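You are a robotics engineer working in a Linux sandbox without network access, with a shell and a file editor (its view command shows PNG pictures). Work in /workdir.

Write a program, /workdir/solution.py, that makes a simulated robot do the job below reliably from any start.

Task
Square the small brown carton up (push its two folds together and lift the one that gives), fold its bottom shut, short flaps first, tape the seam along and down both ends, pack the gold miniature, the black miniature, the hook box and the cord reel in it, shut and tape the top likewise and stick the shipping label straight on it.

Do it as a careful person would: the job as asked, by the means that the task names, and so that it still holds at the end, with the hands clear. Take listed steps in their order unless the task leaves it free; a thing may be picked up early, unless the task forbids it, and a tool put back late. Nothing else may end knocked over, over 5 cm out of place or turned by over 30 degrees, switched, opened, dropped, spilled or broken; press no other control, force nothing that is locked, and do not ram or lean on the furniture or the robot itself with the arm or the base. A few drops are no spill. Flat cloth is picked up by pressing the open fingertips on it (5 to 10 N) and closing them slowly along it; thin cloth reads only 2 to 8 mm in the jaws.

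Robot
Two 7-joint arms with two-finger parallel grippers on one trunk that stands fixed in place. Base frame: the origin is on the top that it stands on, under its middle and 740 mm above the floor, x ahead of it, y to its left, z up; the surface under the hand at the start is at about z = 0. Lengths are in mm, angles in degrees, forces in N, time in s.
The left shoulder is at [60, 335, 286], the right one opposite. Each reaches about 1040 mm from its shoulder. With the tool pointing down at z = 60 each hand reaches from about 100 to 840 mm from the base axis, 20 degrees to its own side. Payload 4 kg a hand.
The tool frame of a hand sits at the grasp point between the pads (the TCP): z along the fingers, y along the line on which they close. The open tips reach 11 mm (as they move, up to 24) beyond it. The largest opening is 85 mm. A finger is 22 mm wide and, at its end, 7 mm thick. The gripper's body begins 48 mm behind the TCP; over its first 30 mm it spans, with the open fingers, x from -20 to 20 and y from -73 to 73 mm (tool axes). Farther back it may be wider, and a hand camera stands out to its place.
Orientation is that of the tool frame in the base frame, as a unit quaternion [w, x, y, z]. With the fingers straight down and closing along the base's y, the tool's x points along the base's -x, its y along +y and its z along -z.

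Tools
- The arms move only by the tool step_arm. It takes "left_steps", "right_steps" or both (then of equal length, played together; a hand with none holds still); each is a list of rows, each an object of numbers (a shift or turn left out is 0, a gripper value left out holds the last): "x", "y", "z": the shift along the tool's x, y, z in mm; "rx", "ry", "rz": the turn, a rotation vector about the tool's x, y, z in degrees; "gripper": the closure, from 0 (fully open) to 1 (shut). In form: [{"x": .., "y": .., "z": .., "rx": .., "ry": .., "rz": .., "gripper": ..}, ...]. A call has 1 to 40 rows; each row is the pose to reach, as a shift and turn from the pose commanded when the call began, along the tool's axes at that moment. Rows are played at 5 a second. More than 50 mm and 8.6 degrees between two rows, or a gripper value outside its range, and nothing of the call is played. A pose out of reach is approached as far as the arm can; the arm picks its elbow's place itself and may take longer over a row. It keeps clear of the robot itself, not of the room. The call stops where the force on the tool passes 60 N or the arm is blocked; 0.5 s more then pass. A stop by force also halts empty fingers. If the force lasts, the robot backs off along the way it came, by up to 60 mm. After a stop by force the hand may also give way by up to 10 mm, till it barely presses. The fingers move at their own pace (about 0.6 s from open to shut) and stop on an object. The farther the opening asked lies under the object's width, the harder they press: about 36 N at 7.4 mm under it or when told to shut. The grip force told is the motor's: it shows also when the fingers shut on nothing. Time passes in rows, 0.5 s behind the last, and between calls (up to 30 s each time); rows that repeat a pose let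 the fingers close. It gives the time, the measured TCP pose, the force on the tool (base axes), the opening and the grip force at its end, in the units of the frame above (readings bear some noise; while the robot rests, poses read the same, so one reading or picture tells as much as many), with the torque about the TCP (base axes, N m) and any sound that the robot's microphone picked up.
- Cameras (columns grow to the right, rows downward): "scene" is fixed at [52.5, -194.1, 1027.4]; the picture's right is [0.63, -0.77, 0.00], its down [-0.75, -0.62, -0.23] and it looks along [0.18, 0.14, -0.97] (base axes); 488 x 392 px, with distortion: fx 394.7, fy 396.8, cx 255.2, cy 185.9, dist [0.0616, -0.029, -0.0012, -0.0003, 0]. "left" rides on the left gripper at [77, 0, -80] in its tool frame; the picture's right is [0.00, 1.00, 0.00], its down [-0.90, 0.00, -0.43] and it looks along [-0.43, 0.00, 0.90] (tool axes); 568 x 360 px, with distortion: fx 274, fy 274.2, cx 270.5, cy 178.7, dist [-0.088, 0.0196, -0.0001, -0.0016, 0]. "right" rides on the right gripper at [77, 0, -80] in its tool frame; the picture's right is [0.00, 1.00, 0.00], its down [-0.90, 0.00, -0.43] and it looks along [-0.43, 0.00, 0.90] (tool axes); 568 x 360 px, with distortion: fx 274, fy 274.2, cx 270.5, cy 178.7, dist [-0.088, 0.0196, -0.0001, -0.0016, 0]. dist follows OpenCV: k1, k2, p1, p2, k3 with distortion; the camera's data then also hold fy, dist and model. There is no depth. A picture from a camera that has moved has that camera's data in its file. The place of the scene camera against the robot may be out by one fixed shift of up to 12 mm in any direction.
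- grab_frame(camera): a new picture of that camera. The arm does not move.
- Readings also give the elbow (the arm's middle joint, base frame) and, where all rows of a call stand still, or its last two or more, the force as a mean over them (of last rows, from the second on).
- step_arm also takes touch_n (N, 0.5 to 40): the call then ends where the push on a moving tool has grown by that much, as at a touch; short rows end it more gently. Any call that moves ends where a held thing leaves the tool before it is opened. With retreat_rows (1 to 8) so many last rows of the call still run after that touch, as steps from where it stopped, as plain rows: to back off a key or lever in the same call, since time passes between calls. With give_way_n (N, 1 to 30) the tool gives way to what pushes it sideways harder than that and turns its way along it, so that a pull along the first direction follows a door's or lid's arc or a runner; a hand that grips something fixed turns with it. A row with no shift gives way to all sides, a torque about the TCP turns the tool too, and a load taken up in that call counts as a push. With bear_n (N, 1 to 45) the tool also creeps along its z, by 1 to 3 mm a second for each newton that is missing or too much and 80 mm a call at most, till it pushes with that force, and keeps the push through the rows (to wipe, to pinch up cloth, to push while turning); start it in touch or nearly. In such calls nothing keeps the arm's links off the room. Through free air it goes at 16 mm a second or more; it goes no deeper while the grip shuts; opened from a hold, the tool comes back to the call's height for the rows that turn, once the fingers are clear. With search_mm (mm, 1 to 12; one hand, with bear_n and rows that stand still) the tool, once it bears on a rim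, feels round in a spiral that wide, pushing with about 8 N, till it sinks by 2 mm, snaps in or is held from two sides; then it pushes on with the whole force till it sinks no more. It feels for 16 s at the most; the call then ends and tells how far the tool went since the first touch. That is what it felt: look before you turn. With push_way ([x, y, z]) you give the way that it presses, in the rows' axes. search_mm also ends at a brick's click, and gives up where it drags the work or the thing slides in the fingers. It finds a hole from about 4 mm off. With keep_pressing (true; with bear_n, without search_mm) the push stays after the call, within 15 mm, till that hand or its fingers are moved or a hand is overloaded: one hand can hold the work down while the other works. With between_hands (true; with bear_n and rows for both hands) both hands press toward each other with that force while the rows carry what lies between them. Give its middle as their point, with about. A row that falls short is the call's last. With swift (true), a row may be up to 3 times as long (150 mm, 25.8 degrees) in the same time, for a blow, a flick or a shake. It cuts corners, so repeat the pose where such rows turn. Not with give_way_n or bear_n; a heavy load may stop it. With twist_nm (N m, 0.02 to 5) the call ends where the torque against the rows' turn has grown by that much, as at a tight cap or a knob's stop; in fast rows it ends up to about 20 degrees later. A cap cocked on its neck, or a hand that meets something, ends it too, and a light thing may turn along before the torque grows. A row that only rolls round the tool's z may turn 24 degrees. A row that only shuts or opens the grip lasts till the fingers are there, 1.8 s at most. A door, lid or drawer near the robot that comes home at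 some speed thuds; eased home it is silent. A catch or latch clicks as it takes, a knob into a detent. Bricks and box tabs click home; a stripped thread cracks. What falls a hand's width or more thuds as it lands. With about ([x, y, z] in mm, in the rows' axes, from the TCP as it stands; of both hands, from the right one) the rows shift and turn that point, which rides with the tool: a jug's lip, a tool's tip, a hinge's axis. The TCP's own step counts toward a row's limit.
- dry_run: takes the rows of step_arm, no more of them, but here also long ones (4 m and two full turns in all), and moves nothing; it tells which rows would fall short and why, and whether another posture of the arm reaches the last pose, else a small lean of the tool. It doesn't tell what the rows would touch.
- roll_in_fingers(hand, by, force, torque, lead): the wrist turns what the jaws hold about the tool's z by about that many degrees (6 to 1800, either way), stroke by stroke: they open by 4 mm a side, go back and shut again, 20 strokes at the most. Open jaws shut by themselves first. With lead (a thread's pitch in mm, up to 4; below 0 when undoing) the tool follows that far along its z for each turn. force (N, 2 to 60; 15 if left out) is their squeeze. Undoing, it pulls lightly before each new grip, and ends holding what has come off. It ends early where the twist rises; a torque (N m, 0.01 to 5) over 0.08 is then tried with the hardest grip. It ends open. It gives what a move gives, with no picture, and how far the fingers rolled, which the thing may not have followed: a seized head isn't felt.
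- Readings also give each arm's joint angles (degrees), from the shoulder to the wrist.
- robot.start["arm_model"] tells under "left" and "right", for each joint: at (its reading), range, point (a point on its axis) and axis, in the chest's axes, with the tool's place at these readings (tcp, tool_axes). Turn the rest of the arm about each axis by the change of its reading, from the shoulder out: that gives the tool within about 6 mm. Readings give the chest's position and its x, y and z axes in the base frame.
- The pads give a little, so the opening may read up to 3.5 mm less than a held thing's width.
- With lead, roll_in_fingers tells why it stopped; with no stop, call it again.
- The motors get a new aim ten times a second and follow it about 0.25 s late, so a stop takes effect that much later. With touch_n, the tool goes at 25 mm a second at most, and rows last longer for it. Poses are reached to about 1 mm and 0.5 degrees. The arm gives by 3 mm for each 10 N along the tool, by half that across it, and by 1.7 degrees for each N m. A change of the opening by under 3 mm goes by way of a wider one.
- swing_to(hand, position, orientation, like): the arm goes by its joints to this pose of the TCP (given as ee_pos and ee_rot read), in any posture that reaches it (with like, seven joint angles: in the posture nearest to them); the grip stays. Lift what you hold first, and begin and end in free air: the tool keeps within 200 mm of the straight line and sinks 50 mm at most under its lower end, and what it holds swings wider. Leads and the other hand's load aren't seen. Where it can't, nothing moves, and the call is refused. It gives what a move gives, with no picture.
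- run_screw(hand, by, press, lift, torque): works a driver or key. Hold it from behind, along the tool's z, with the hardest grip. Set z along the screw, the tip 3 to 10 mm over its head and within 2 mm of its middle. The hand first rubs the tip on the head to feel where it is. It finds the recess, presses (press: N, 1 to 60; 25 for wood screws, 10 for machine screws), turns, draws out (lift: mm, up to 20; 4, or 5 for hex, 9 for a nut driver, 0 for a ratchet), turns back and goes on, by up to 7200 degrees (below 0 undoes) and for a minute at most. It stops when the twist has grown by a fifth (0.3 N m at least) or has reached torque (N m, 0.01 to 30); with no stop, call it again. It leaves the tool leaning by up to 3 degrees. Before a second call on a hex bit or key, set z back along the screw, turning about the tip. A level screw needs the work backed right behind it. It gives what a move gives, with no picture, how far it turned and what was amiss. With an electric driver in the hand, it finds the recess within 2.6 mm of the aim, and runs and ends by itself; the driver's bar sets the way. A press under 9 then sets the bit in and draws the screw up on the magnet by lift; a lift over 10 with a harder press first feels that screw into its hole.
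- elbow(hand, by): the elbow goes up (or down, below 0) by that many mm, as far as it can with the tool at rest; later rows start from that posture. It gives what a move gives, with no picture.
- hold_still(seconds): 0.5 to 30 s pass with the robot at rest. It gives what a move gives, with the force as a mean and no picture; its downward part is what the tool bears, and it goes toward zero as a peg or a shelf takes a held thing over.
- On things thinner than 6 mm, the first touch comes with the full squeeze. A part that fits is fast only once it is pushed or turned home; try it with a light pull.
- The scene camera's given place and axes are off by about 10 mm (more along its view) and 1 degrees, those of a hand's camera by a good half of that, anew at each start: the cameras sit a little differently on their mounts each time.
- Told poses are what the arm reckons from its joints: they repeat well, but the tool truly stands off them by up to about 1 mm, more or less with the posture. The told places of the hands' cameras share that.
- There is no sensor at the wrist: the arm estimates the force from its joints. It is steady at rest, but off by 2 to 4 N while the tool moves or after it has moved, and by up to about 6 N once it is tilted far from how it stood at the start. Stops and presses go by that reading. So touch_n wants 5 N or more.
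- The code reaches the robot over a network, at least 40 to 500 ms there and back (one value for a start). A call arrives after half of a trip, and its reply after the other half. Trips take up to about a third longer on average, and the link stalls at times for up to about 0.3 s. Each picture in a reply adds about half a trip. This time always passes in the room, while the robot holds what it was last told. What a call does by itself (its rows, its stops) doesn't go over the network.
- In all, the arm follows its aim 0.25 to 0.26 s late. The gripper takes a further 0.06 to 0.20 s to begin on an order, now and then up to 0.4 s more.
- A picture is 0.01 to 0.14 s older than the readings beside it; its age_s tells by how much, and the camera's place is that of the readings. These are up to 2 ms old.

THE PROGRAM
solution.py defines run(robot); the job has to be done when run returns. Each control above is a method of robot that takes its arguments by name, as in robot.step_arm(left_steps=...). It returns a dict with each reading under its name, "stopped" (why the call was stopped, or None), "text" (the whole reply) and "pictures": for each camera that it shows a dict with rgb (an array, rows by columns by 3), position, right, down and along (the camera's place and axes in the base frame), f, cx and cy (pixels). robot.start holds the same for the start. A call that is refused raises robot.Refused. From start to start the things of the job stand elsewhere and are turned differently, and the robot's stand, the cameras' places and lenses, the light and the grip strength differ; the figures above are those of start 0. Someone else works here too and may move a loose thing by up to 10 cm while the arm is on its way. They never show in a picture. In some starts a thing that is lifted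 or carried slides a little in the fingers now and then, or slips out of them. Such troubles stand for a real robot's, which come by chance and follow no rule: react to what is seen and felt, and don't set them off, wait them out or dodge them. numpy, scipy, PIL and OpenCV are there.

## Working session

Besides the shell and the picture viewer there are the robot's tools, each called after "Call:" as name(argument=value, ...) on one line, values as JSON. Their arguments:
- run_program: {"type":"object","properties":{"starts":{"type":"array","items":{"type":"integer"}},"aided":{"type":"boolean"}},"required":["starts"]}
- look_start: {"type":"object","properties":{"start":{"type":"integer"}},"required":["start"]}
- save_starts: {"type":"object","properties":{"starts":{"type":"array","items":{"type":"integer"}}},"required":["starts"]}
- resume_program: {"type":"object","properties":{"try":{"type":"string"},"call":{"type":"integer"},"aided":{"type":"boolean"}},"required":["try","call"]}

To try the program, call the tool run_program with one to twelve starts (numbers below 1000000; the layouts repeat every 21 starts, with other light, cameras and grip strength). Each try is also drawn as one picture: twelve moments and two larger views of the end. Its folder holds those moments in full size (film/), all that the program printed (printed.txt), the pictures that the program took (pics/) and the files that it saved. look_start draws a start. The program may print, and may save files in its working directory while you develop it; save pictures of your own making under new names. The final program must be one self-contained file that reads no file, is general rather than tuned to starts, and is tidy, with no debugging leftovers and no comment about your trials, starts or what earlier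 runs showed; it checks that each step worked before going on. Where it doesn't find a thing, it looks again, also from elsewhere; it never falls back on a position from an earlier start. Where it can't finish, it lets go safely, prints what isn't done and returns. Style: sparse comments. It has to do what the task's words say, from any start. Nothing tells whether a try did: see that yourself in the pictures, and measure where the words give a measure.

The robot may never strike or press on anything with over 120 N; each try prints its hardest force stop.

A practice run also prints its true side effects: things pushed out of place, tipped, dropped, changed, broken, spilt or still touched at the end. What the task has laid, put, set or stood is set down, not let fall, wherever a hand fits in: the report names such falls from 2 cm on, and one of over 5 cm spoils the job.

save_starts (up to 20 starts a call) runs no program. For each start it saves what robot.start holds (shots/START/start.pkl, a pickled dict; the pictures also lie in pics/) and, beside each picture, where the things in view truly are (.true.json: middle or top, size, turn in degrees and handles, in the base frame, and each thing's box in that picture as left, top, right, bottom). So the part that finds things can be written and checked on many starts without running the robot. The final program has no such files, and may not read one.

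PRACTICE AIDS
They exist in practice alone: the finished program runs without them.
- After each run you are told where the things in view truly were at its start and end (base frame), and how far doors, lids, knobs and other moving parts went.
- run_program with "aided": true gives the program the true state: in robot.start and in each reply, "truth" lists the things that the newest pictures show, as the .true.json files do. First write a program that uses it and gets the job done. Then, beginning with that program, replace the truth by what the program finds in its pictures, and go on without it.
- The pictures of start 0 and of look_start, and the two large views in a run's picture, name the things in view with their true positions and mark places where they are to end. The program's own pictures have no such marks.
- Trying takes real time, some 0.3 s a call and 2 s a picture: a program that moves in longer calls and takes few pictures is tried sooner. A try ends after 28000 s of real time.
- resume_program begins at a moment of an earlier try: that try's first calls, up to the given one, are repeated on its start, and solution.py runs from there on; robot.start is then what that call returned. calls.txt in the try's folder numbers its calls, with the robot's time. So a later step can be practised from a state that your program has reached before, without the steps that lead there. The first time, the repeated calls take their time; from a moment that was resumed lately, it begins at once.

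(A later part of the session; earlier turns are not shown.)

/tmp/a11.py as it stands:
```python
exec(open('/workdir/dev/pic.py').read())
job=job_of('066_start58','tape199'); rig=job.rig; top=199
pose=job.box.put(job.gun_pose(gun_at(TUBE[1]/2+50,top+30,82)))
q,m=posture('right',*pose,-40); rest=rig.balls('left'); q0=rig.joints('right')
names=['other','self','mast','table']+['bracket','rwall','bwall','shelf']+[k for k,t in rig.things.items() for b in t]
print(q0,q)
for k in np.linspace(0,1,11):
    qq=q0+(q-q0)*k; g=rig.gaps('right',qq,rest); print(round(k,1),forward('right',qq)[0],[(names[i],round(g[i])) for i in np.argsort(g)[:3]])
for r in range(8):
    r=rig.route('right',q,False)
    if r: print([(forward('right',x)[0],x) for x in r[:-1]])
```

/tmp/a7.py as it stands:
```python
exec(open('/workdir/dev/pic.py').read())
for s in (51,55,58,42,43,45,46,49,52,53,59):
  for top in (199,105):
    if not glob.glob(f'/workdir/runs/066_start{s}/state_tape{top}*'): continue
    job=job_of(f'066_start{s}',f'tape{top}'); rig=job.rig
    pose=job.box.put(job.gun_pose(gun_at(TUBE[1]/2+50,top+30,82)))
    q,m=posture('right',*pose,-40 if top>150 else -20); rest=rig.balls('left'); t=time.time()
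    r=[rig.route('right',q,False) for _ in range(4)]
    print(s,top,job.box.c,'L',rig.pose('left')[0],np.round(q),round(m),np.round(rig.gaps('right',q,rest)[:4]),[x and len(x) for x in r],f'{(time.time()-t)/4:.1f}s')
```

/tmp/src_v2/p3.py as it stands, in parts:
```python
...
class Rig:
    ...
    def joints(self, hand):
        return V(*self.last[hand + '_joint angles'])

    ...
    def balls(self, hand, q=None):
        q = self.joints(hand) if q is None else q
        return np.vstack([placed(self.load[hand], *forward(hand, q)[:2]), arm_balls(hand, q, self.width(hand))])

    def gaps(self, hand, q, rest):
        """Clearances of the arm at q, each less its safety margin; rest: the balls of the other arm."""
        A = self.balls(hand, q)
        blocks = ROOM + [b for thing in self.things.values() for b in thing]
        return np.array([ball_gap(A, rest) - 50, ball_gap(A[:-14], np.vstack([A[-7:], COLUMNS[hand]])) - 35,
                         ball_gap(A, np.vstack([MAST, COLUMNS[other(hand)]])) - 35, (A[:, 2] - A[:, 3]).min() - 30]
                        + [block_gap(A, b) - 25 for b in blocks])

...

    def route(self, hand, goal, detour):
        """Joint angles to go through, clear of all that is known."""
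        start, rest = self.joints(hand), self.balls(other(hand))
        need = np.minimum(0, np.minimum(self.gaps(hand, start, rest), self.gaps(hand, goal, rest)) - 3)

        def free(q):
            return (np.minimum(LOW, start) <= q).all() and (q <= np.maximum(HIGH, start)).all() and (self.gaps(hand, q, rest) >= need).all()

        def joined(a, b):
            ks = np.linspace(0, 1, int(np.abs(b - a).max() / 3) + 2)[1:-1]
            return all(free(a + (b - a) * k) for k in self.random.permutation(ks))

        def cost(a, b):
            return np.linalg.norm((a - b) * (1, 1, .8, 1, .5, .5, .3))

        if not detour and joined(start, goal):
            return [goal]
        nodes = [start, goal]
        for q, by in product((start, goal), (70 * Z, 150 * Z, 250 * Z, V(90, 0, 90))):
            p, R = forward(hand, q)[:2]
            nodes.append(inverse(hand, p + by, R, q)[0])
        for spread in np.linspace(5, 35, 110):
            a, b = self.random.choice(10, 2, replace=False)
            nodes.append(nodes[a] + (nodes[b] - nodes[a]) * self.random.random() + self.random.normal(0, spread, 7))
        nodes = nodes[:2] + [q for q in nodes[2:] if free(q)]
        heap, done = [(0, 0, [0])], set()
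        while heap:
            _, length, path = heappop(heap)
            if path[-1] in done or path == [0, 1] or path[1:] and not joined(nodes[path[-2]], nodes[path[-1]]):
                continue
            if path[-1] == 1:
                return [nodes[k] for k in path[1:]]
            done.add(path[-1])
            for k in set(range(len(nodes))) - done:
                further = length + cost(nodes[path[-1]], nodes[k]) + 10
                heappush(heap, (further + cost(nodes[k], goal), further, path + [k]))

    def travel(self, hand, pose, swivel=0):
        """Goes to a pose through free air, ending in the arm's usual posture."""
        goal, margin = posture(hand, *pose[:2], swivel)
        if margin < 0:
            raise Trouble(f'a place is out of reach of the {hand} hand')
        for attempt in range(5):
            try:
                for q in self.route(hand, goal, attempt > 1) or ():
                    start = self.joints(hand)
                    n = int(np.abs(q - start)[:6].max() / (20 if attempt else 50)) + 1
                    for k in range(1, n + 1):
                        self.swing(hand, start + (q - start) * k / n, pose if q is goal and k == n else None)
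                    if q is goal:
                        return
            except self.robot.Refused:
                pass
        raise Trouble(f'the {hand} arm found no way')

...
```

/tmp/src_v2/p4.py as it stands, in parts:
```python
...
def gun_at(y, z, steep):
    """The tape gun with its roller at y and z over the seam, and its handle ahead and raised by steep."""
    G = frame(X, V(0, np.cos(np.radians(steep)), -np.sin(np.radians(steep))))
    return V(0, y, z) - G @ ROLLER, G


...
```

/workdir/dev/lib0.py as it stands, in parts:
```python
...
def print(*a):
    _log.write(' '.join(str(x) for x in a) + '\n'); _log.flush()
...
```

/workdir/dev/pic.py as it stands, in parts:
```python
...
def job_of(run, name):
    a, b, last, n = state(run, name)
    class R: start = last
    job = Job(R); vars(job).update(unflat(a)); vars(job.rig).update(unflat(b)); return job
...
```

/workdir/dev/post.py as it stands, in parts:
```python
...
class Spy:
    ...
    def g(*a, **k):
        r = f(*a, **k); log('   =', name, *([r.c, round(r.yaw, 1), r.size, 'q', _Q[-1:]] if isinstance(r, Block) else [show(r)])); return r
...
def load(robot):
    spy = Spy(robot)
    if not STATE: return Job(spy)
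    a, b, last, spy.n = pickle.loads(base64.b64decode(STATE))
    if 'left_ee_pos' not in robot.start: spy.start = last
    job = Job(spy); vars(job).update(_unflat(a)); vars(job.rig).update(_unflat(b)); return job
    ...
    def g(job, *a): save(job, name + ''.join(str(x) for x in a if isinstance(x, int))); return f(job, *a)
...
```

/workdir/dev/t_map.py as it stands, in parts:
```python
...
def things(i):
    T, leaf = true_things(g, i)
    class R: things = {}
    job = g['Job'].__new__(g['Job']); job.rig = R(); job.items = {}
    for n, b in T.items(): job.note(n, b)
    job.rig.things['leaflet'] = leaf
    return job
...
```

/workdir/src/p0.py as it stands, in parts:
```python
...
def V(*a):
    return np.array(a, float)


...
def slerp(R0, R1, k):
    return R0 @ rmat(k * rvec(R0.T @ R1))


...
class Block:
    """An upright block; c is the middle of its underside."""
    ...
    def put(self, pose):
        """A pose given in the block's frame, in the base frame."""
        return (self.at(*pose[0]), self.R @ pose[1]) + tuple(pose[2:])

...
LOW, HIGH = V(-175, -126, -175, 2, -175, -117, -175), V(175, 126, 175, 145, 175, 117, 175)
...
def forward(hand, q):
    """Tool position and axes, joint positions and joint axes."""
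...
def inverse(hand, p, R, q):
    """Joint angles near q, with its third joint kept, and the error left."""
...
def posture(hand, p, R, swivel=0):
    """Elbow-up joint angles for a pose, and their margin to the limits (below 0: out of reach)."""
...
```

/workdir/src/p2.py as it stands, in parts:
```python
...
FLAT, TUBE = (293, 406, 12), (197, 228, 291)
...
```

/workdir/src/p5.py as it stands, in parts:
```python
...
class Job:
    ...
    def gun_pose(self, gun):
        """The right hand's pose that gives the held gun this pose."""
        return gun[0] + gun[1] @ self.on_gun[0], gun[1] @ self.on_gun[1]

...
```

```bash
cd /workdir; cat src/p1.py src/p2.py; cat dev/pic.py
```

```text
# ---------------------------------------------------------------- pictures

def on_bench(P):
    return (P[..., 0] > -55) & (P[..., 1] < 395) & (P[..., 1] > -700)


class View:
    """A picture of a hand camera. mount holds the camera's true turn and shift against its told place."""

    def __init__(self, picture, mount):
        self.rgb = np.asarray(picture['rgb'], np.uint8)
        self.K = np.array([[picture['f'], 0, picture['cx']], [0, picture.get('fy', picture['f']), picture['cy']], [0, 0, 1]])
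        self.dist = V(*picture.get('dist', [0] * 5))
        self.told = V(*picture['position']), np.column_stack([picture[k] for k in ('right', 'down', 'along')])
        self.mount = mount
        self.hidden = np.zeros(self.rgb.shape[:2], np.uint8)
        self.maps = {}

    def logs(self):
        return np.log(cv2.GaussianBlur(np.float32(self.rgb), (0, 0), .8) + 4)

    def sort_colours(self, table):
        """table: the log colour of the table top as this camera sees it."""
        L = self.logs() - np.float32(table)
        red, light, blue = L[..., 0] - L[..., 1], L[..., 1], L[..., 2] - L[..., 1]
        burnt = self.rgb.min(2) > 205
        green = (red < .085) & (red > -.15) & (blue > -.2) & (blue < .085) & ~burnt
        neutral = (blue > 0) & (red < .25) & ((red > .04) | (red > -.02) & (blue > .085)) | burnt
        if green.mean() > .05:
            light = light - np.median(light[green])
        glare = (light > .4) & (red > .04)
        self.tint = red, blue
        self.maps = {name: np.float32(m) for name, m in dict(
            table=green,
            card=(red > .17) & (red < .8) & (blue < -.03),
            yellow=(blue < -.56) & (red < .62) | glare & (blue < .03) & (red < .3) & (light > .42),
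            dark=(light < -.08) & (red > .05) & (red < .3) & (blue > -.06) & (blue < .3),
            blue=blue > .3,
            white=neutral & (light > .25),
            paper=neutral & (light > -.2),
            red=(red > .33) & (blue > .12 - .37 * red)).items()}

    def sample(self, image, pixels, outside=0):
        at = np.float32(pixels).reshape(pixels.shape[0], -1, 2)
        return cv2.remap(image, at, None, cv2.INTER_LINEAR, borderValue=outside)

    def unseen(self, pixels):
        return self.sample(np.float32(self.hidden), pixels, 1) > .01

    def pose(self):
        p, R = self.told
        return p + R @ self.mount[3:], R @ rmat(self.mount[:3])

    def pixels(self, P):
        p, R = self.pose()
        Q = (P - p) @ R
        x, y = (Q[..., i] / np.maximum(Q[..., 2], 1) for i in (0, 1))
        k1, k2, p1, p2, k3 = self.dist
        r = np.minimum(x * x + y * y, 2.2)
        s = 1 + r * (k1 + r * (k2 + r * k3))
        return np.stack([self.K[0, 0] * (x * s + 2 * p1 * x * y + p2 * (r + 2 * x * x)) + self.K[0, 2],
                         self.K[1, 1] * (y * s + p1 * (r + 2 * y * y) + 2 * p2 * x * y) + self.K[1, 2]], -1)

    def own_rays(self, pixels):
        xy = cv2.undistortPoints(np.float64(pixels).reshape(-1, 1, 2), self.K, self.dist)[:, 0]
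        return unit(np.c_[xy, np.ones(len(xy))])

    def hide(self, balls):
        p, R = self.pose()
        for ball in balls:
            d = ball[:3] - p
            if d @ R[:, 2] > ball[3] + 5:
                A = frame(d, R[:, 0] + 1e-3)
                r = ball[3] / np.sqrt(max(1 - (ball[3] / np.linalg.norm(d)) ** 2, .1))
                t = np.linspace(0, 2 * np.pi, 12, endpoint=False)[:, None]
                rim = self.pixels(ball[:3] + r * (np.cos(t) * A[:, 0] + np.sin(t) * A[:, 1]))
                cv2.fillConvexPoly(self.hidden, cv2.convexHull(np.clip(rim, -3000, 3000).astype(np.int32)), 1)


def calibrate(views, mounts):
    """Finds the cameras' mounts from features that several views share; returns where the features are."""
    sift = cv2.SIFT_create(contrastThreshold=.012)
    found = []
    for v in views:
        grey = cv2.cvtColor(v.rgb, cv2.COLOR_RGB2GRAY)
        keys, marks = sift.detectAndCompute(cv2.normalize(grey, None, 0, 255, cv2.NORM_MINMAX), 1 - v.hidden)
        # OpenCV's SIFT reports its points a quarter of a pixel too far right and down.
        found.append((v.own_rays(np.array([k.pt for k in keys]) - .25), marks))
    tracks = {}
    for i, j in combinations(range(len(views)), 2):
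        (pi, Ri), (pj, Rj) = views[i].pose(), views[j].pose()
        a, b = found[i][0] @ Ri.T, found[j][0] @ Rj.T
        near = np.abs(unit(np.cross(a, pj - pi)) @ b.T) < .06
        cost = np.sqrt(np.maximum((found[i][1] ** 2).sum(1)[:, None] + (found[j][1] ** 2).sum(1) - 2 * found[i][1] @ found[j][1].T, 0))
        cost[~near] = 1e4
        two = np.partition(cost, 1, axis=1)
        for m, n in enumerate(cost.argmin(1)):
            if two[m, 0] < min(.7 * two[m, 1], 230) and cost[:, n].argmin() == m:
                track = tracks.setdefault((i, m), {(i, m)}) | tracks.setdefault((j, n), {(j, n)})
                tracks.update(dict.fromkeys(track, track))
    tracks = sorted({tuple(sorted(t)) for t in tracks.values() if len({i for i, _ in t}) == len(t)})
    track, view = np.array([(k, i) for k, t in enumerate(tracks) for i, _ in t]).T
    rays = np.array([found[i][0][m] for t in tracks for i, m in t])
    prior = np.tile([.5, .5, .5, 4, 4, 4], len(mounts))
    points = np.zeros((len(tracks), 3))

    def misses(x):
        for k, mount in enumerate(mounts):
            mount[:] = x[6 * k:6 * k + 6]
        p, R = (np.array(a)[view] for a in zip(*[v.pose() for v in views]))
        d = np.einsum('nij,nj->ni', R, rays)
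        M = np.eye(3) - d[:, :, None] * d[:, None]
        A, B = np.tile(1e-9 * np.eye(3), (len(tracks), 1, 1)), np.zeros((len(tracks), 3, 1))
        np.add.at(A, track, M)
        np.add.at(B, track, M @ p[..., None])
        points[:] = np.linalg.solve(A, B)[:, :, 0]
        return 274 * (unit(points[track] - p) - d)

    x, good = np.zeros(len(prior)), np.ones(len(track), bool)
    for limit in (8, 2.5, 1.2, .9):
        bad = track[np.linalg.norm(misses(x), axis=1) > limit]
        good = ~np.isin(track, bad)
        x = least_squares(lambda x: np.r_[misses(x)[good].ravel(), .5 * x / prior], x, x_scale=prior,
                          loss='soft_l1', f_scale=limit / 4, max_nfev=15).x
    misses(x)
    return points[np.unique(track[good])]


def table_colour(views):
    L = np.concatenate([v.logs()[v.hidden == 0][::7] for v in views])
    tint = L[:, [0, 2]] - L[:, 1:2]
    count, a, b = np.histogram2d(*tint.T, bins=(50, 60), range=((-.38, .12), (-.5, .1)))
    i, j = np.unravel_index(cv2.GaussianBlur(count, (0, 0), 2).argmax(), count.shape)
    return np.median(L[np.linalg.norm(tint - (a[i], b[j]), axis=1) < .06], axis=0)


def search(views, colour, size, z, centre, radius, yaws, against=None):
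    """Places for a level rectangle of that colour at height z, the best first: middle, yaw and score (1 at most)."""
    step = 6. if max(size) > 200 else 3.
    n = int((radius + max(size) / 2 + 16) / step)
    u = np.arange(-n, n + 1) * step
    P = V(centre[0], centre[1], z) + u[:, None, None] * Y + u[None, :, None] * X
    votes, count, rim = 0, 0, 0
    for v in views:
        pixels = v.pixels(P)
        seen = np.float32(~v.unseen(pixels) & on_bench(P))
        hit = v.sample(v.maps[colour], pixels)
        votes = votes + seen * (hit - (v.sample(v.maps[against], pixels) if against else 1 - hit))
        rim, count = rim + seen * hit, count + seen
    votes, rim = (np.float32(m / np.maximum(count, min(len(views), 2) * .7)) for m in (votes, rim))
    inner, outer = (tuple(int(round((s + d) / step / 2 - .5)) * 2 + 1 for s in size[:2]) for d in (0, 8 * step))
    scores = []
    for yaw in yaws:
        M = cv2.getRotationMatrix2D((n, n), float(yaw), 1)
        a, b = (cv2.warpAffine(m, M, m.shape) for m in (votes, rim))
        ring = (cv2.blur(b, outer) * np.prod(outer) - cv2.blur(b, inner) * np.prod(inner)) / (np.prod(outer) - np.prod(inner))
        scores.append(cv2.warpAffine(np.float32(cv2.blur(a, inner) - .7 * ring), M, a.shape, flags=cv2.WARP_INVERSE_MAP))
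    best, turn = np.where(np.hypot(u[:, None], u) <= radius, np.max(scores, 0), -9), np.argmax(scores, 0)
    places = []
    while len(places) < 4 and best.max() > -.5:
        at = np.unravel_index(best.argmax(), best.shape)
        places.append((ground(P[at]), yaws[turn[at]], best[at]))
        best[np.linalg.norm(P - P[at], axis=2) < .45 * max(size[:2])] = -9
    return places


def oblong(length, width, x=0., y=0.):
    return np.array([(1, -1), (1, 1), (-1, 1), (-1, -1)]) * (length / 2, width / 2) + (x, y)


def circle(radius, x=0., y=0.):
    t = np.linspace(0, 2 * np.pi, 24, endpoint=False)
    return radius * 1.005 * np.c_[np.cos(t), np.sin(t)] + (x, y)


def contour(plan, low, high, eye, edges):
    """Points and directions along the outline of a prism seen from eye, all in the prism's frame."""
    A, B = plan, np.roll(plan, -1, 0)
    facing = (B - A)[:, 1] * (eye[0] - A[:, 0]) - (B - A)[:, 0] * (eye[1] - A[:, 1]) > 0
    inner = 'inner' in edges
    lines = [(V(*a, low), V(*b, low)) for a, b, f in zip(A, B, facing) if f and 'foot' in edges]
    lines += [(V(*a, high), V(*b, high)) for a, b, f in zip(A, B, facing) if (inner or not f) and 'top' in edges]
    if high - low > 20:
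        lines += [(V(*a, low), V(*a, high)) for a, f, g in zip(A, facing, np.roll(facing, 1)) if f != g or f and inner]
    points = [(a + (b - a) * t, unit(b - a)) for a, b in lines
              for t in np.linspace(0, 1, int(np.clip(np.linalg.norm(b - a) / 4, 1, 30)) + 2)[1:-1]]
    return np.array(points).reshape(-1, 2, 3).transpose(1, 0, 2)


def find_edges(view, colour, against, P, D, middle, span):
    """For outline points P with directions D: where the picture has the edge, its normal, whether found and seen."""
    at = view.pixels(P)
    normal = unit((view.pixels(P + D) - at) @ np.array([[0, 1], [-1, 0]]) + 1e-9)
    normal *= np.sign(((at - view.pixels(middle)) * normal).sum(1))[:, None]
    s = np.arange(-span - 5, span + 5.1, .5)
    pixels = at[:, None] + s[:, None] * normal[:, None]
    inside = view.sample(view.maps[colour], pixels)
    rgb, unseen = view.sample(np.float32(view.rgb), pixels), view.unseen(pixels)
    if against == 'any':
        L = np.log(rgb + 4)
        outside = np.clip(np.linalg.norm(L - np.roll(L, 10, 1), axis=2) / .35, 0, 1)
    else:
        outside = view.sample(view.maps[against], pixels) if against else 1 - inside
    inside, outside = (cv2.blur(m * ~unseen, (5, 1)) for m in (inside, outside))
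    slope = np.linalg.norm(np.roll(rgb, 1, 1) - np.roll(rgb, -1, 1), axis=2)
    step = (np.roll(inside, 5, 1) * np.roll(outside, -5, 1))[:, 10:-10]
    k = (step * (1 + np.sqrt(slope[:, 10:-10])) * (1 - .3 * np.abs(s[10:-10]) / span)).argmax(1)
    rows = np.arange(len(P))[:, None]
    window = k[:, None] + 10 + np.arange(-3, 4)
    weight = slope[rows, window] ** 2 + 1e-6
    offset = (weight * s[window]).sum(1) / weight.sum(1)
    seen = ~unseen[:, len(s) // 2 - 6:len(s) // 2 + 7].any(1)
    return at + offset[:, None] * normal, normal, seen & (step[rows[:, 0], k] > .55), seen


def fit(views, parts, c, yaw, spans=(10, 5, 3), edges=('top', 'foot')):
    """Fits prisms (plan, low, high, colour, background) to the views: place, yaw and the share of the outline found."""
    x = V(c[0], c[1], yaw)
    for span in spans:
        found, total = [], 0
        c, R = ground(x), rot(Z, x[2])
        for v, (plan, low, high, colour, against) in product(views, parts):
            P, D = contour(plan, low, high, R.T @ (v.pose()[0] - c), edges)
            if len(P):
                middle = c + R @ V(*plan.mean(0), (low + high) / 2)
                at, normal, ok, seen = find_edges(v, colour, against, c + P @ R.T, D @ R.T, middle, span)
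                found.append((v, P[ok], at[ok], normal[ok]))
                total += seen.sum()
        if sum(len(f[1]) for f in found) < 12:
            return c, x[2], 0.

        def misses(y):
            return np.concatenate([((v.pixels(ground(y) + P @ rot(Z, y[2]).T) - at) * normal).sum(1) for v, P, at, normal in found])

        x0 = x
        x = least_squares(lambda y: np.r_[misses(y), .05 * (y - x0)], x, loss='cauchy', f_scale=span / 4).x
    return ground(x), x[2], (np.abs(misses(x)) < 1.5).sum() / total


# ---------------------------------------------------------------- the things

FLAT, TUBE = (293, 406, 12), (197, 228, 291)
WALLS, FLAP = 105, 94
LABEL, LABEL_Z = (114, 91, 1), 75
BOARD = (130, 270, 11)
HUB, ROLLER = V(36, 9, 24), V(141.5, -50.5, 0)
GUN_Z = 29
ON_GUN = V(-52, -17, 0), frame(V(1, 0, -1), X)
ITEMS = {'gold miniature': ('yellow', (105, 24, 80)), 'black miniature': ('dark', (105, 24, 80)),
         'hook box': ('yellow', (70, 45, 26)), 'cord reel': ('blue', (52, 52, 37))}


def best_fit(views, parts, places, least):
    fits = [fit(views, parts, c, yaw) + (score,) for c, yaw, score in places]
    fits = [f for f in fits if f[2] >= least]
    return max(fits, key=lambda f: f[2] + f[3]) if fits else None


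def find_flat(views, near, radius, least=.35):
    places = search(views, 'card', FLAT, 9, near, radius, range(-88, 90, 4), 'table')[:2]
    found = best_fit(views, [(oblong(*FLAT[:2]), 0, FLAT[2], 'card', 'table')], places, least)
    return found and Block(found[0], wrap(found[1], 180), FLAT)


def find_label(views, near, radius, z=LABEL_Z):
    places = search(views, 'white', LABEL, z, near, radius, range(-90, 90, 5), 'table')
    found = best_fit(views, [(oblong(*LABEL[:2]), z, z, 'white', None)], places, .7)
    return found and Block(ground(found[0], z), wrap(found[1], 180), LABEL)


def find_gun(views, near, radius):
    top = GUN_Z + HUB[2]
    places = []
    for hub, _, score in search(views, 'red', (58, 58), top, near, radius + 40, [0, 45])[:2]:
        for handle, _, more in search(views, 'red', (120, 20), GUN_Z + 14, hub, 150, range(0, 180, 4)):
            if abs(np.linalg.norm(hub - handle) - 128) < 25:
                yaw = heading(hub - handle) - 11.7
                places.append((hub - rot(Z, yaw) @ ground(HUB), yaw, score + more))
    parts = [(circle(37, *HUB[:2]), top, top, 'red', None), (oblong(124, 20.5, -90, -17), GUN_Z - 14, GUN_Z + 14, 'red', None)]
    found = best_fit(views, parts, places, .55)
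    return found and Block(found[0], wrap(found[1]), (307, 125, 58))


def find_board(views, near, radius):
    places = search(views, 'card', BOARD, BOARD[2], near, radius, range(0, 180, 4), 'table')[:2]
    found = best_fit(views, [(oblong(*BOARD[:2]), 0, BOARD[2], 'card', 'table')], places, .35)
    return found and Block(found[0], found[1], BOARD)


def find_leaflet(points):
    """The leaflet, which leans back by 30 degrees, as a stack of blocks, from the features on its front."""
    P = points[(points[:, 0] > 400) & (points[:, 2] > 12) & (points[:, 2] < 265)]
    foot = P[:, 0] - .577 * P[:, 2]
    tries = [(np.abs(foot - x - k * P[:, 1]) < 6, x, k) for x in range(380, 600, 4) for k in np.arange(-.4, .4, .02)]
    on, x, k = max(tries, key=lambda t: t[0].sum())
    if on.sum() < 25:
        return None
    k, x = np.polyfit(P[on, 1], foot[on], 1)
    ends = np.percentile(P[on, 1], [1, 99])
    front = Block((x + k * ends.mean(), ends.mean(), 0), -np.degrees(np.arctan(k)), (0, 0, 0))
    length = max(440, 820 - np.ptp(ends))
    return [front.part(96 + 13 * n, 0, (192 - 26 * n, length, 45), 45 * n) for n in range(6)]


def find_item(views, name, near, radius, others, lies):
    """lies: pairs of a size, as the thing may lie, and the height of what it may lie on."""
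    colour, results = ITEMS[name][0], []
    for size, z in lies:
        upright_reel = name == 'cord reel' and size[2] < 40
        places = search(views, colour, (46, 46) if upright_reel else size, z + size[2], near, radius,
                        [0, 45] if upright_reel else range(0, 180, 6))
        places = [p for p in places if all(b.distance(ground(p[0], z + size[2] / 2)) > 8 for b in others)]
        part = (circle(26), z + 37, z + 37) if upright_reel else (oblong(*size[:2]), z, z + size[2])
        found = best_fit(views, [part + (colour, None)], places, .3)
        if found:
            results.append((found[2] + found[3], Block(ground(found[0], z), found[1], size)))
    return max(results, key=lambda r: r[0])[1] if results else None


def find_box(views, guess, shut, radius):
    """The standing carton near where it should be. Flaps may be bent, so its walls count most."""
    top = guess.size[2]
    if shut:
        low, high, edges = top - WALLS, top, ('inner', 'top', 'foot') if top == WALLS else ('inner', 'top')
    else:
        low, high, edges = 0, top - FLAP - 5, ('inner', 'foot')
    parts = [(oblong(*TUBE[:2]), low, high, 'card', 'any')]
    shifts = np.linspace(-radius, radius, int(radius / 20) + 2)
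    fits = [fit(views, parts, guess.at(x, y), guess.yaw, (14, 7, 3), edges) for x, y in [(0, 0)] + list(product(shifts, shifts))]
    c, yaw, share = max(fits, key=lambda f: f[2])
    return Block(c, yaw, guess.size) if share >= .45 else None


def tape_on_end(views, box, side):
    """How much more orange the upper middle of an end wall is than the card beside it."""
    x, z = np.meshgrid([-10, 0, 10, -60, -45, 45, 60], box.size[2] - np.arange(10, 33, 4))
    P = box.c + np.stack([x, 0 * x + side * TUBE[1] / 2, z], -1) @ box.R.T
    view = max(views, key=lambda v: side * unit(v.pose()[0] - P[0, 0]) @ box.R[:, 1])
    red, blue = (view.sample(tint, view.pixels(P)) for tint in view.tint)
    orange = red - blue
    return np.median(orange[:, :3]) - np.median(orange[:, 3:])


def hub_in_hand(view, tool):
    """Shift (x, y, z) and pitch of the tape gun against the way in which it should lie in the hand."""
    view.hidden[:] = 0
    G = tool[1] @ ON_GUN[1].T
    rim = np.c_[circle(37.5, *HUB[:2]), np.full(24, HUB[2])]

    def moved(P, x):
        return tool[0] + ((P - ON_GUN[0]) @ rot(Y, x[3]).T + x[:3]) @ G.T

    x = np.zeros(4)
    for span in (30, 12, 6, 6):
        P = moved(rim, x)
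        at, normal, ok, seen = find_edges(view, 'red', None, P, unit(np.roll(P, 1, 0) - np.roll(P, -1, 0)), P.mean(0), span)
        if ok.sum() < 8:
            return None
        across = at[:, None] + np.arange(-6, 6.1, .5)[:, None] * normal[:, None]
        at = across[range(len(at)), view.sample(view.logs().sum(2), across).argmin(1)]  # the dark groove round the hub
        x = least_squares(lambda y: np.r_[((view.pixels(moved(rim, y)) - at) * normal).sum(1)[ok], y * (.05, .05, 2, 1.5)], x, loss='cauchy', f_scale=span / 4).x
    return x


def label_in_hand(view, at):
    """Shift along and across, turn and droop of a label that should hang from at along its x, or None."""
    P, D = contour(oblong(*LABEL[:2], LABEL[0] / 2), 0, 0, 999 * Z + 50 * X, ['top'])
    P, D = P[P[:, 0] > 8], D[P[:, 0] > 8]

    def moved(P, x):
        return at.at() + (P @ rot(Z, x[2]).T + ground(x)) @ (at.R @ rot(Y, 59 + x[3])).T

    def misses(x):
        return ((view.pixels(moved(P, x)) - edge) * normal).sum(1)[ok]

    x = np.zeros(4)
    for span in (25, 12, 6, 3):
        edge, normal, ok, seen = find_edges(view, 'paper', 'any', moved(P, x), moved(P + D, x) - moved(P, x), moved(P, x).mean(0), span)
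        if ok.sum() < 20:
            return None
        x = least_squares(lambda y: np.r_[misses(y), y * (.1, .05, .1, .1)], x, loss='cauchy', f_scale=span / 4).x
    return x if (np.abs(misses(x)) < 1.5).sum() > .5 * seen.sum() else None
import sys, json, glob, os, time, pickle; sys.path.insert(0, "/workdir/dev")
exec(open('/workdir/dev/data.py').read())
exec(''.join(open(f'/workdir/src/{p}.py').read() for p in ('p3', 'p4', 'p5')))
def state(run, name='*'):
    fs = sorted(glob.glob(f'/workdir/runs/{run}*/state_{name}_*.pkl'), key=lambda f: int(f.split('_')[-1][:-4]))
    return pickle.load(open(fs[-1], 'rb'))
def pics(run, pat='t'): return sorted(glob.glob(f'/workdir/runs/{run}*/pics/*{pat}.png'))
def view(f, st, width=85):
    v = load(f, st[1]['mounts']); v.hidden[:] = 0
    b = placed(hand_balls(width)[:19], *v.tool); b[:, 3] += 4; v.hide(np.vstack([b, MAST + (0, 0, 0, 4)] + [c + (0, 0, 0, 7) for c in COLUMNS.values()]))
    v.sort_colours(st[1]['table'][v.hand]); return v
def unflat(x):
    if isinstance(x, tuple) and len(x) == 4 and isinstance(x[0], str) and x[0] == 'Block': return Block(*x[1:])
    if isinstance(x, dict): return {k: unflat(v) for k, v in x.items()}
    return [unflat(v) for v in x] if isinstance(x, list) else x
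def job_of(run, name):
    a, b, last, n = state(run, name)
    class R: start = last
    job = Job(R); vars(job).update(unflat(a)); vars(job.rig).update(unflat(b)); return job
def pics_until(run, n):
    d = glob.glob(f'/workdir/runs/{run}*')[0]; k = sum(1 for l in open(d + '/log.txt') if ' picture ' in l and 'scene' not in l and int(l.split()[0]) <= n)
    return [x for x in sorted(glob.glob(d + '/pics/*t.png')) if not os.path.basename(x).startswith('000')][:k]
```

```bash
cd /workdir; cp -r src /tmp/src_v3; python3 - <<'E'
s=open('src/p3.py').read()
old=s[s.index("        nodes = [start, goal]\n"):s.index("        nodes = nodes[:2] + [q for q in nodes[2:] if free(q)]")]
new='''        nodes = [start, goal]
        for q, by in product((start, goal), (70 * Z, 150 * Z, 250 * Z, V(90, 0, 90))):
            p, R = forward(hand, q)[:2]
            nodes.append(inverse(hand, p + by, R, q)[0])
        for k, by in product((.2, .4, .6, .8), (60 * Z, 130 * Z, V(-50, 0, 60), V(-80, 0, 130))):
            q = start + (goal - start) * k
            p, R = forward(hand, q)[:2]
            nodes.append(inverse(hand, p + by, R, q)[0])
        pairs = len(nodes)
        for spread in np.linspace(3, 35, 110 + 80 * attempt):
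            a, b = self.random.choice(pairs, 2, replace=False)
            nodes.append(nodes[a] + (nodes[b] - nodes[a]) * self.random.random() + self.random.normal(0, spread, 7))
'''
s=s.replace(old,new)
s=s.replace("def route(self, hand, goal, detour):","def route(self, hand, goal, attempt):")
s=s.replace("if not detour and joined(start, goal):","if attempt < 2 and joined(start, goal):")
s=s.replace("self.route(hand, goal, attempt > 1)","self.route(hand, goal, attempt)")
open('src/p3.py','w').write(s)
E
sed -i "s/rig.route('right',q,False)/rig.route('right',q,0)/" /tmp/a7.py /tmp/a11.py; time python3 /tmp/a7.py
```

```text
51 199 [252.7 -91.4   0. ] L [ 242.3 -151.4  215.6] [ 25.  40. -40.  51. -20. 111. -65.] 6 [ 30. 182. 163. 187.] [2, 2, None, 3] 0.3s
55 199 [254.3 -93.4   0. ] L [ 244.3 -148.3  216.2] [ 25.  40. -40.  51. -20. 111. -65.] 6 [ 28. 181. 165. 187.] [2, None, 3, None] 0.2s
55 105 [242.6 -96.3   0. ] L [ 244.6 -149.5  121. ] [ 32.  37. -20.  69. -26. 100. -47.] 17 [ 24. 198. 118.  93.] [2, 2, 2, 2] 0.3s
58 199 [259.2 -89.1   0. ] L [ 244.1 -148.2  215.7] [ 26.  41. -40.  49. -19. 112. -65.] 5 [ 34. 179. 167. 187.] [2, None, 3, None] 0.3s
58 105 [ 242.5 -101.4    0. ] L [ 245.1 -154.9  121.3] [ 31.  37. -20.  70. -27. 100. -47.] 17 [ 25. 198. 118.  93.] [2, 2, 2, 2] 0.3s
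42 199 [238.  -97.6   0. ] L [ 231.2 -157.1  215.1] [ 24.  38. -40.  56. -21. 109. -64.] 8 [ 24. 188. 156. 187.] [2, 2, 2, 2] 0.3s
42 105 [227.2 -99.2   0. ] L [ 229.6 -152.7  120.9] [ 32.  35. -20.  72. -27.  98. -47.] 19 [ 25. 198. 105.  93.] [2, 2, 2, 2] 0.3s
43 199 [240.9 -89.8   0. ] L [ 232.2 -149.9  215.9] [ 26.  39. -40.  54. -20. 110. -65.] 7 [ 24. 186. 152. 187.] [2, None, 2, 2] 0.2s
43 105 [229.1 -98.4   0. ] L [ 230.6 -151.4  122.9] [ 33.  36. -20.  72. -27.  99. -47.] 18 [ 22. 198. 104.  93.] [2, 2, 2, 2] 0.3s
45 199 [246.1 -95.7   0. ] L [ 239.  -150.5  218. ] [ 25.  39. -40.  53. -20. 111. -64.] 6 [ 22. 182. 158. 187.] [2, None, None, 2] 0.3s
45 105 [236.1 -97.6   0. ] L [ 237.3 -151.   121.1] [ 32.  36. -20.  70. -27. 100. -47.] 17 [ 24. 198. 113.  93.] [2, 2, 2, 2] 0.3s
46 199 [256.1 -90.    0. ] L [ 245.6 -151.   215.3] [ 26.  41. -40.  50. -19. 112. -65.] 5 [ 26. 179. 162. 187.] [2, None, 3, 2] 0.3s
46 105 [241.  -97.8   0. ] L [ 243.2 -151.7  121.2] [ 32.  37. -20.  69. -26. 100. -47.] 17 [ 25. 198. 116.  93.] [2, 2, 2, 2] 0.3s
49 199 [251.1 -94.5   0. ] L [ 243.3 -148.4  215.6] [ 26.  40. -40.  52. -20. 111. -64.] 6 [ 21. 180. 160. 187.] [2, None, None, 2] 0.3s
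49 105 [242.4 -98.3   0. ] L [ 243.7 -151.4  121. ] [ 32.  37. -20.  69. -26. 100. -47.] 17 [ 24. 198. 117.  93.] [2, 2, 2, 2] 0.3s
52 199 [240.9 -94.4   0. ] L [ 233.2 -149.7  215.4] [ 26.  39. -40.  54. -20. 110. -64.] 7 [ 21. 184. 153. 187.] [2, None, 2, 2] 0.2s
52 105 [ 230.5 -102.4    0. ] L [ 232.2 -157.   121.7] [ 33.  35. -20.  72. -27.  99. -46.] 18 [ 21. 197. 103.  93.] [2, 2, 2, 2] 0.3s
53 199 [252.5 -95.5   0. ] L [ 244.  -149.6  215.6] [ 26.  40. -40.  52. -19. 112. -64.] 5 [ 21. 178. 160. 187.] [2, None, 4, 3] 0.3s
53 105 [240.8 -98.4   0. ] L [ 241.6 -150.8  120.9] [ 32.  37. -20.  70. -27. 100. -47.] 17 [ 26. 198. 118.  93.] [2, 2, 2, 2] 0.3s
59 199 [244.4 -94.    0. ] L [ 234.5 -153.2  215.2] [ 25.  39. -40.  54. -20. 110. -65.] 7 [ 27. 185. 159. 187.] [2, None, 3, 3] 0.3s
59 105 [ 232.6 -101.9    0. ] L [ 234.9 -155.8  121. ] [ 32.  36. -20.  72. -27.  99. -46.] 18 [ 24. 198. 107.  93.] [2, 2, 2, 2] 0.3s
real	0m24.130s
user	0m24.252s
sys	0m0.048s
```

```bash
cd /workdir; python3 /tmp/a11.py; cat > /tmp/a12.py <<'E'
exec(open('/workdir/dev/pic.py').read())
job=job_of('066_start58','tape199'); rig=job.rig; top=199
pose=job.box.put(job.gun_pose(gun_at(TUBE[1]/2+50,top+30,82)))
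q,m=posture('right',*pose,-40); rest=rig.balls('left'); q0=rig.joints('right')
names=['other','self','mast','table']+['bracket','rwall','bwall','shelf']+[k for k,t in rig.things.items() for b in t]
print(pose)
for a in (q0,q):
  for by in (0*Z,70 * Z, 150 * Z, 250 * Z, V(90, 0, 90),V(-50,0,0),V(-50,0,50),V(0,-80,50),V(-60,-80,50)):
    p,R=forward('right',a)[:2]; qq,e=inverse('right',p+by,R,a); g=rig.gaps('right',qq,rest)
    print(by,np.round(qq),round(e,4),round(np.minimum(qq-LOW,HIGH-qq).min()),[(names[i],round(g[i])) for i in np.argsort(g)[:3]])
E
python3 /tmp/a12.py
```

```text
[-17.9  -7.8  -0.6 109.5  -0.5  78.4  17.7] [ 25.7  41.1 -40.   49.4 -19.1 111.8 -65.4]
0.0 [ 300.  -400.6  329.4] [('leaflet', 49), ('leaflet', 55), ('leaflet', 68)]
0.1 [ 333.1 -358.9  339.2] [('leaflet', 12), ('leaflet', 26), ('leaflet', 30)]
0.2 [ 358.8 -309.8  347.2] [('leaflet', -2), ('leaflet', 10), ('leaflet', 19)]
0.3 [ 375.4 -255.5  354.4] [('leaflet', -7), ('leaflet', 1), ('leaflet', 17)]
0.4 [ 382.3 -198.3  361.3] [('leaflet', -7), ('leaflet', 3), ('leaflet', 18)]
0.5 [ 379.4 -141.   368.9] [('leaflet', 2), ('leaflet', 18), ('leaflet', 26)]
0.6 [367.6 -85.8 377.5] [('leaflet', 24), ('carton', 27), ('other', 34)]
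0.7 [348.3 -34.8 387.6] [('carton', -5), ('other', 35), ('shelf', 51)]
0.8 [323.4  10.5 399.1] [('carton', -32), ('other', 43), ('shelf', 55)]
0.9 [295.2  49.2 411.9] [('carton', -7), ('other', 45), ('shelf', 60)]
1.0 [265.9  81.  425.3] [('carton', 21), ('other', 34), ('shelf', 68)]
[(array([289.7,   7.7, 472.8]), array([  4.6,  24.9, -35.6,  68.2, -33.5, 103.7, -31.8]))]
[(array([ 368. , -245.6,  419.3]), array([-41.3,  18.4, -31.1,  86.8, -32.6, 104.6,  -1. ])), (array([347.5, 122.7, 474.6]), array([ 33.1,  22.9,  -1.5,  62.7, -43.1,  90.2, -60.7]))]
[(array([ 382.6, -172.2,  412.2]), array([  2.7,  13.2, -13.9,  75.4, -12.7, 101.2, -19.5])), (array([307.5,  31.4, 527. ]), array([ 12.3,  36.1, -37.3,  46.2, -36.7, 116.5, -52.5]))]
[(array([ 359.3, -315.6,  387. ]), array([-6.6,  4.9, -7.3, 87.5, -1.9, 96.7, -9.7])), (array([361.4, -39.4, 416. ]), array([ 17.5,  25.4, -23. ,  60.5, -11.5, 107. , -48.3])), (array([345.6,  73. , 358.6]), array([ 15.7,  22.3, -47.3,  78.9,   6.8,  71.9, -53.8]))]
(array([265.9,  81. , 425.3]), array([[ 0.7, -0. , -0.7],
       [ 0.1, -1. ,  0.1],
       [-0.7, -0.1, -0.7]]))
[0. 0. 0.] [-18.  -8.  -1. 110.  -0.  78.  18.] 0.0 36 [('leaflet', 49), ('leaflet', 55), ('leaflet', 68)]
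[ 0.  0. 70.] [-18.  -9.  -1.  97.  -0.  91.  18.] 0.0003 26 [('shelf', 7), ('leaflet', 79), ('leaflet', 88)]
[  0.   0. 150.] [-18.  -7.  -1.  81.  -1. 106.  17.] 0.0 11 [('shelf', -45), ('other', 108), ('leaflet', 117)]
[  0.   0. 250.] [-18.  -1.  -1.  55.  -1. 126.  17.] 0.0 -9 [('shelf', -45), ('self', 97), ('other', 106)]
[90.  0. 90.] [-13.   3.  -1.  82.  -0.  94.  13.] 0.0 23 [('shelf', -18), ('leaflet', 20), ('leaflet', 33)]
[-50.   0.   0.] [-22. -15.  -1. 115.  -1.  80.  22.] 0.0001 30 [('self', 69), ('feeder', 71), ('label', 74)]
[-50.   0.  50.] [-22. -15.  -1. 106.  -1.  90.  22.] 0.0002 27 [('shelf', 51), ('self', 83), ('other', 84)]
[  0. -80.  50.] [-33.  -4.  -1.  97.  -0.  87.  33.] 0.0 30 [('shelf', 26), ('other', 107), ('leaflet', 112)]
[-60. -80.  50.] [-41. -11.  -1. 103.  -0.  88.  41.] 0.0 29 [('shelf', 57), ('other', 106), ('self', 118)]
[0. 0. 0.] [ 26.  41. -40.  49. -19. 112. -65.] 0.0 5 [('carton', 21), ('other', 34), ('shelf', 68)]
[ 0.  0. 70.] [ 31.  43. -40.  31. -22. 124. -75.] 0.0 -7 [('shelf', -2), ('other', 27), ('carton', 75)]
[  0.   0. 150.] [ 44.  52. -40.  -8. -26. 147. -95.] 0.119 -30 [('shelf', -62), ('other', -21), ('self', 70)]
[  0.   0. 250.] [  44.   48.  -40.   -8.  -26.  148. -101.] 0.3641 -31 [('shelf', -97), ('other', -8), ('self', 67)]
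[90.  0. 90.] [ 39.  59. -40.  -8. -17. 148. -80.] 0.1498 -31 [('other', -32), ('shelf', 8), ('carton', 52)]
[-50.   0.   0.] [ 26.  35. -40.  60. -22. 105. -65.] 0.0001 12 [('other', -12), ('carton', 20), ('shelf', 68)]
[-50.   0.  50.] [ 28.  35. -40.  50. -24. 113. -71.] 0.0001 4 [('other', -20), ('shelf', 18), ('carton', 56)]
[  0. -80.  50.] [ 16.  33. -40.  54. -23. 119. -62.] 0.0 -2 [('other', 2), ('shelf', 18), ('carton', 43)]
[-60. -80.  50.] [ 16.  26. -40.  65. -27. 113. -61.] 0.0 4 [('other', -45), ('shelf', 18), ('carton', 43)]
```

```bash
cd /workdir; python3 - <<'E'
s=open('src/p3.py').read()
old=s[s.index("        for k, by in product((.2, .4, .6, .8)"):s.index("        pairs = len(nodes)")]
new='''        (p0, R0), (p1, R1) = forward(hand, start)[:2], forward(hand, goal)[:2]
        for k, by in product((.25, .5, .7, .85), (0 * Z, 55 * Z, V(30, 0, 55), 120 * Z)):
            nodes.append(inverse(hand, p0 + (p1 - p0) * k + by, slerp(R0, R1, k), start + (goal - start) * k)[0])
'''
s=s.replace(old,new)
s=s.replace("        pairs = len(nodes)\n","        seeds = len(nodes)\n").replace("self.random.choice(pairs,","self.random.choice(seeds,")
s=s.replace("110 + 80 * attempt","150 + 150 * attempt")
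open('src/p3.py','w').write(s)
E
sed -i "s/rig.route('right',q,0) for _ in range(4)/rig.route('right',q,k) for k in (0,0,0,1,1,2,3,4)/" /tmp/a7.py; time python3 /tmp/a7.py | grep ' 199 '
```

```text
51 199 [252.7 -91.4   0. ] L [ 242.3 -151.4  215.6] [ 25.  40. -40.  51. -20. 111. -65.] 6 [ 30. 182. 163. 187.] [2, 2, 2, 2, 2, 2, 2, 2] 0.8s
55 199 [254.3 -93.4   0. ] L [ 244.3 -148.3  216.2] [ 25.  40. -40.  51. -20. 111. -65.] 6 [ 28. 181. 165. 187.] [None, 4, None, 2, 3, 3, 3, 3] 1.1s
58 199 [259.2 -89.1   0. ] L [ 244.1 -148.2  215.7] [ 26.  41. -40.  49. -19. 112. -65.] 5 [ 34. 179. 167. 187.] [None, 2, 3, 3, 3, 2, 3, 3] 1.2s
42 199 [238.  -97.6   0. ] L [ 231.2 -157.1  215.1] [ 24.  38. -40.  56. -21. 109. -64.] 8 [ 24. 188. 156. 187.] [2, 2, 2, 2, 2, 2, 2, 2] 1.0s
43 199 [240.9 -89.8   0. ] L [ 232.2 -149.9  215.9] [ 26.  39. -40.  54. -20. 110. -65.] 7 [ 24. 186. 152. 187.] [2, 2, 2, 2, 2, 2, 2, 2] 0.9s
45 199 [246.1 -95.7   0. ] L [ 239.  -150.5  218. ] [ 25.  39. -40.  53. -20. 111. -64.] 6 [ 22. 182. 158. 187.] [3, 2, 2, 3, 2, 3, 2, 2] 1.2s
46 199 [256.1 -90.    0. ] L [ 245.6 -151.   215.3] [ 26.  41. -40.  50. -19. 112. -65.] 5 [ 26. 179. 162. 187.] [None, 3, 2, 3, 2, 2, 2, 2] 1.2s
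49 199 [251.1 -94.5   0. ] L [ 243.3 -148.4  215.6] [ 26.  40. -40.  52. -20. 111. -64.] 6 [ 21. 180. 160. 187.] [None, 3, 2, 2, 3, 2, 2, 2] 1.2s
52 199 [240.9 -94.4   0. ] L [ 233.2 -149.7  215.4] [ 26.  39. -40.  54. -20. 110. -64.] 7 [ 21. 184. 153. 187.] [3, 2, 2, 3, 3, 3, 2, 2] 1.3s
53 199 [252.5 -95.5   0. ] L [ 244.  -149.6  215.6] [ 26.  40. -40.  52. -19. 112. -64.] 5 [ 21. 178. 160. 187.] [None, 3, 3, 3, 3, 3, 3, 3] 1.3s
59 199 [244.4 -94.    0. ] L [ 234.5 -153.2  215.2] [ 25.  39. -40.  54. -20. 110. -65.] 7 [ 27. 185. 159. 187.] [2, 2, 2, 2, 2, 2, 2, 2] 0.9s
real	1m35.527s
user	1m35.296s
sys	0m0.058s
```

```bash
cd /workdir; cat > /tmp/a13.py <<'E'
exec(open('/workdir/dev/pic.py').read())
job=job_of('066_start58','tape199'); rig=job.rig; top=199
for x in (243,259,275,290):
  box=Block((x,-89,0),0,job.box.size)
  print(x,[round(posture('right',*box.put(job.gun_pose(gun_at(y,top+z,s))),-40)[1]) for y,z,s in ((164,30,82),(164,30,76),(164,10,82),(142,-52,82),(114,-5,82),(113,7,82),(85,7,78),(40,7,70),(-40,7,55))])
E
python3 /tmp/a13.py; for s in 42 43 45 46 49 51 52 53 55 56 58 59; do python3 - <<E
exec(open('/workdir/dev/pic.py').read())
import glob
fs=sorted(glob.glob('/workdir/runs/066_start$s/state_*'),key=lambda f:int(f.split('_')[-1][:-4]))
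out=[]
for f in fs:
    a=pickle.load(open(f,'rb'))[0]
    b=a.get('box')
    if b: out.append((f.split('state_')[1][:8],np.round(b[1][:2]).tolist(),round(b[2],1)))
print($s,out[1:4])
E
done
```

```text
243 [6, 11, 9, 18, 12, 10, 12, 12, 8]
259 [4, 9, 7, 17, 10, 8, 10, 11, 7]
275 [2, 7, 5, 15, 8, 7, 9, 10, 7]
290 [-1, 5, 3, 12, 6, 5, 7, 9, 6]
42 [('3_112.pk', [228.0, -104.0], 0.3), ('tape199_', [238.0, -98.0], -2.2), ('4_199.pk', [233.0, -102.0], -1.0)]
43 [('3_87.pkl', [229.0, -97.0], 0.1), ('tape199_', [241.0, -90.0], -1.5), ('4_173.pk', [234.0, -94.0], -1.1)]
45 [('3_101.pk', [235.0, -98.0], 0.4), ('tape199_', [246.0, -96.0], -0.9), ('4_202.pk', [242.0, -95.0], -0.5)]
46 [('3_88.pkl', [243.0, -98.0], -0.1), ('tape199_', [256.0, -90.0], -1.3), ('4_166.pk', [246.0, -91.0], -1.6)]
49 [('3_87.pkl', [240.0, -95.0], 0.1), ('tape199_', [251.0, -94.0], -0.6), ('4_170.pk', [245.0, -95.0], -0.4)]
51 [('3_91.pkl', [239.0, -99.0], 0.3), ('tape199_', [253.0, -91.0], -2.1)]
52 [('3_88.pkl', [230.0, -97.0], 0.3), ('tape199_', [241.0, -94.0], -0.8), ('4_172.pk', [234.0, -95.0], -0.8)]
53 [('3_87.pkl', [240.0, -97.0], 0.3), ('tape199_', [253.0, -96.0], -0.1), ('4_169.pk', [246.0, -95.0], 0.3)]
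55 [('3_89.pkl', [241.0, -95.0], 0.3), ('tape199_', [254.0, -93.0], -2.0), ('4_177.pk', [245.0, -94.0], -1.6)]
56 []
58 [('3_93.pkl', [241.0, -95.0], 0.0), ('tape199_', [259.0, -89.0], -2.3), ('4_177.pk', [250.0, -94.0], -1.7)]
59 [('3_90.pkl', [231.0, -101.0], 0.3), ('tape199_', [244.0, -94.0], -2.2), ('4_171.pk', [237.0, -98.0], -1.1)]
```

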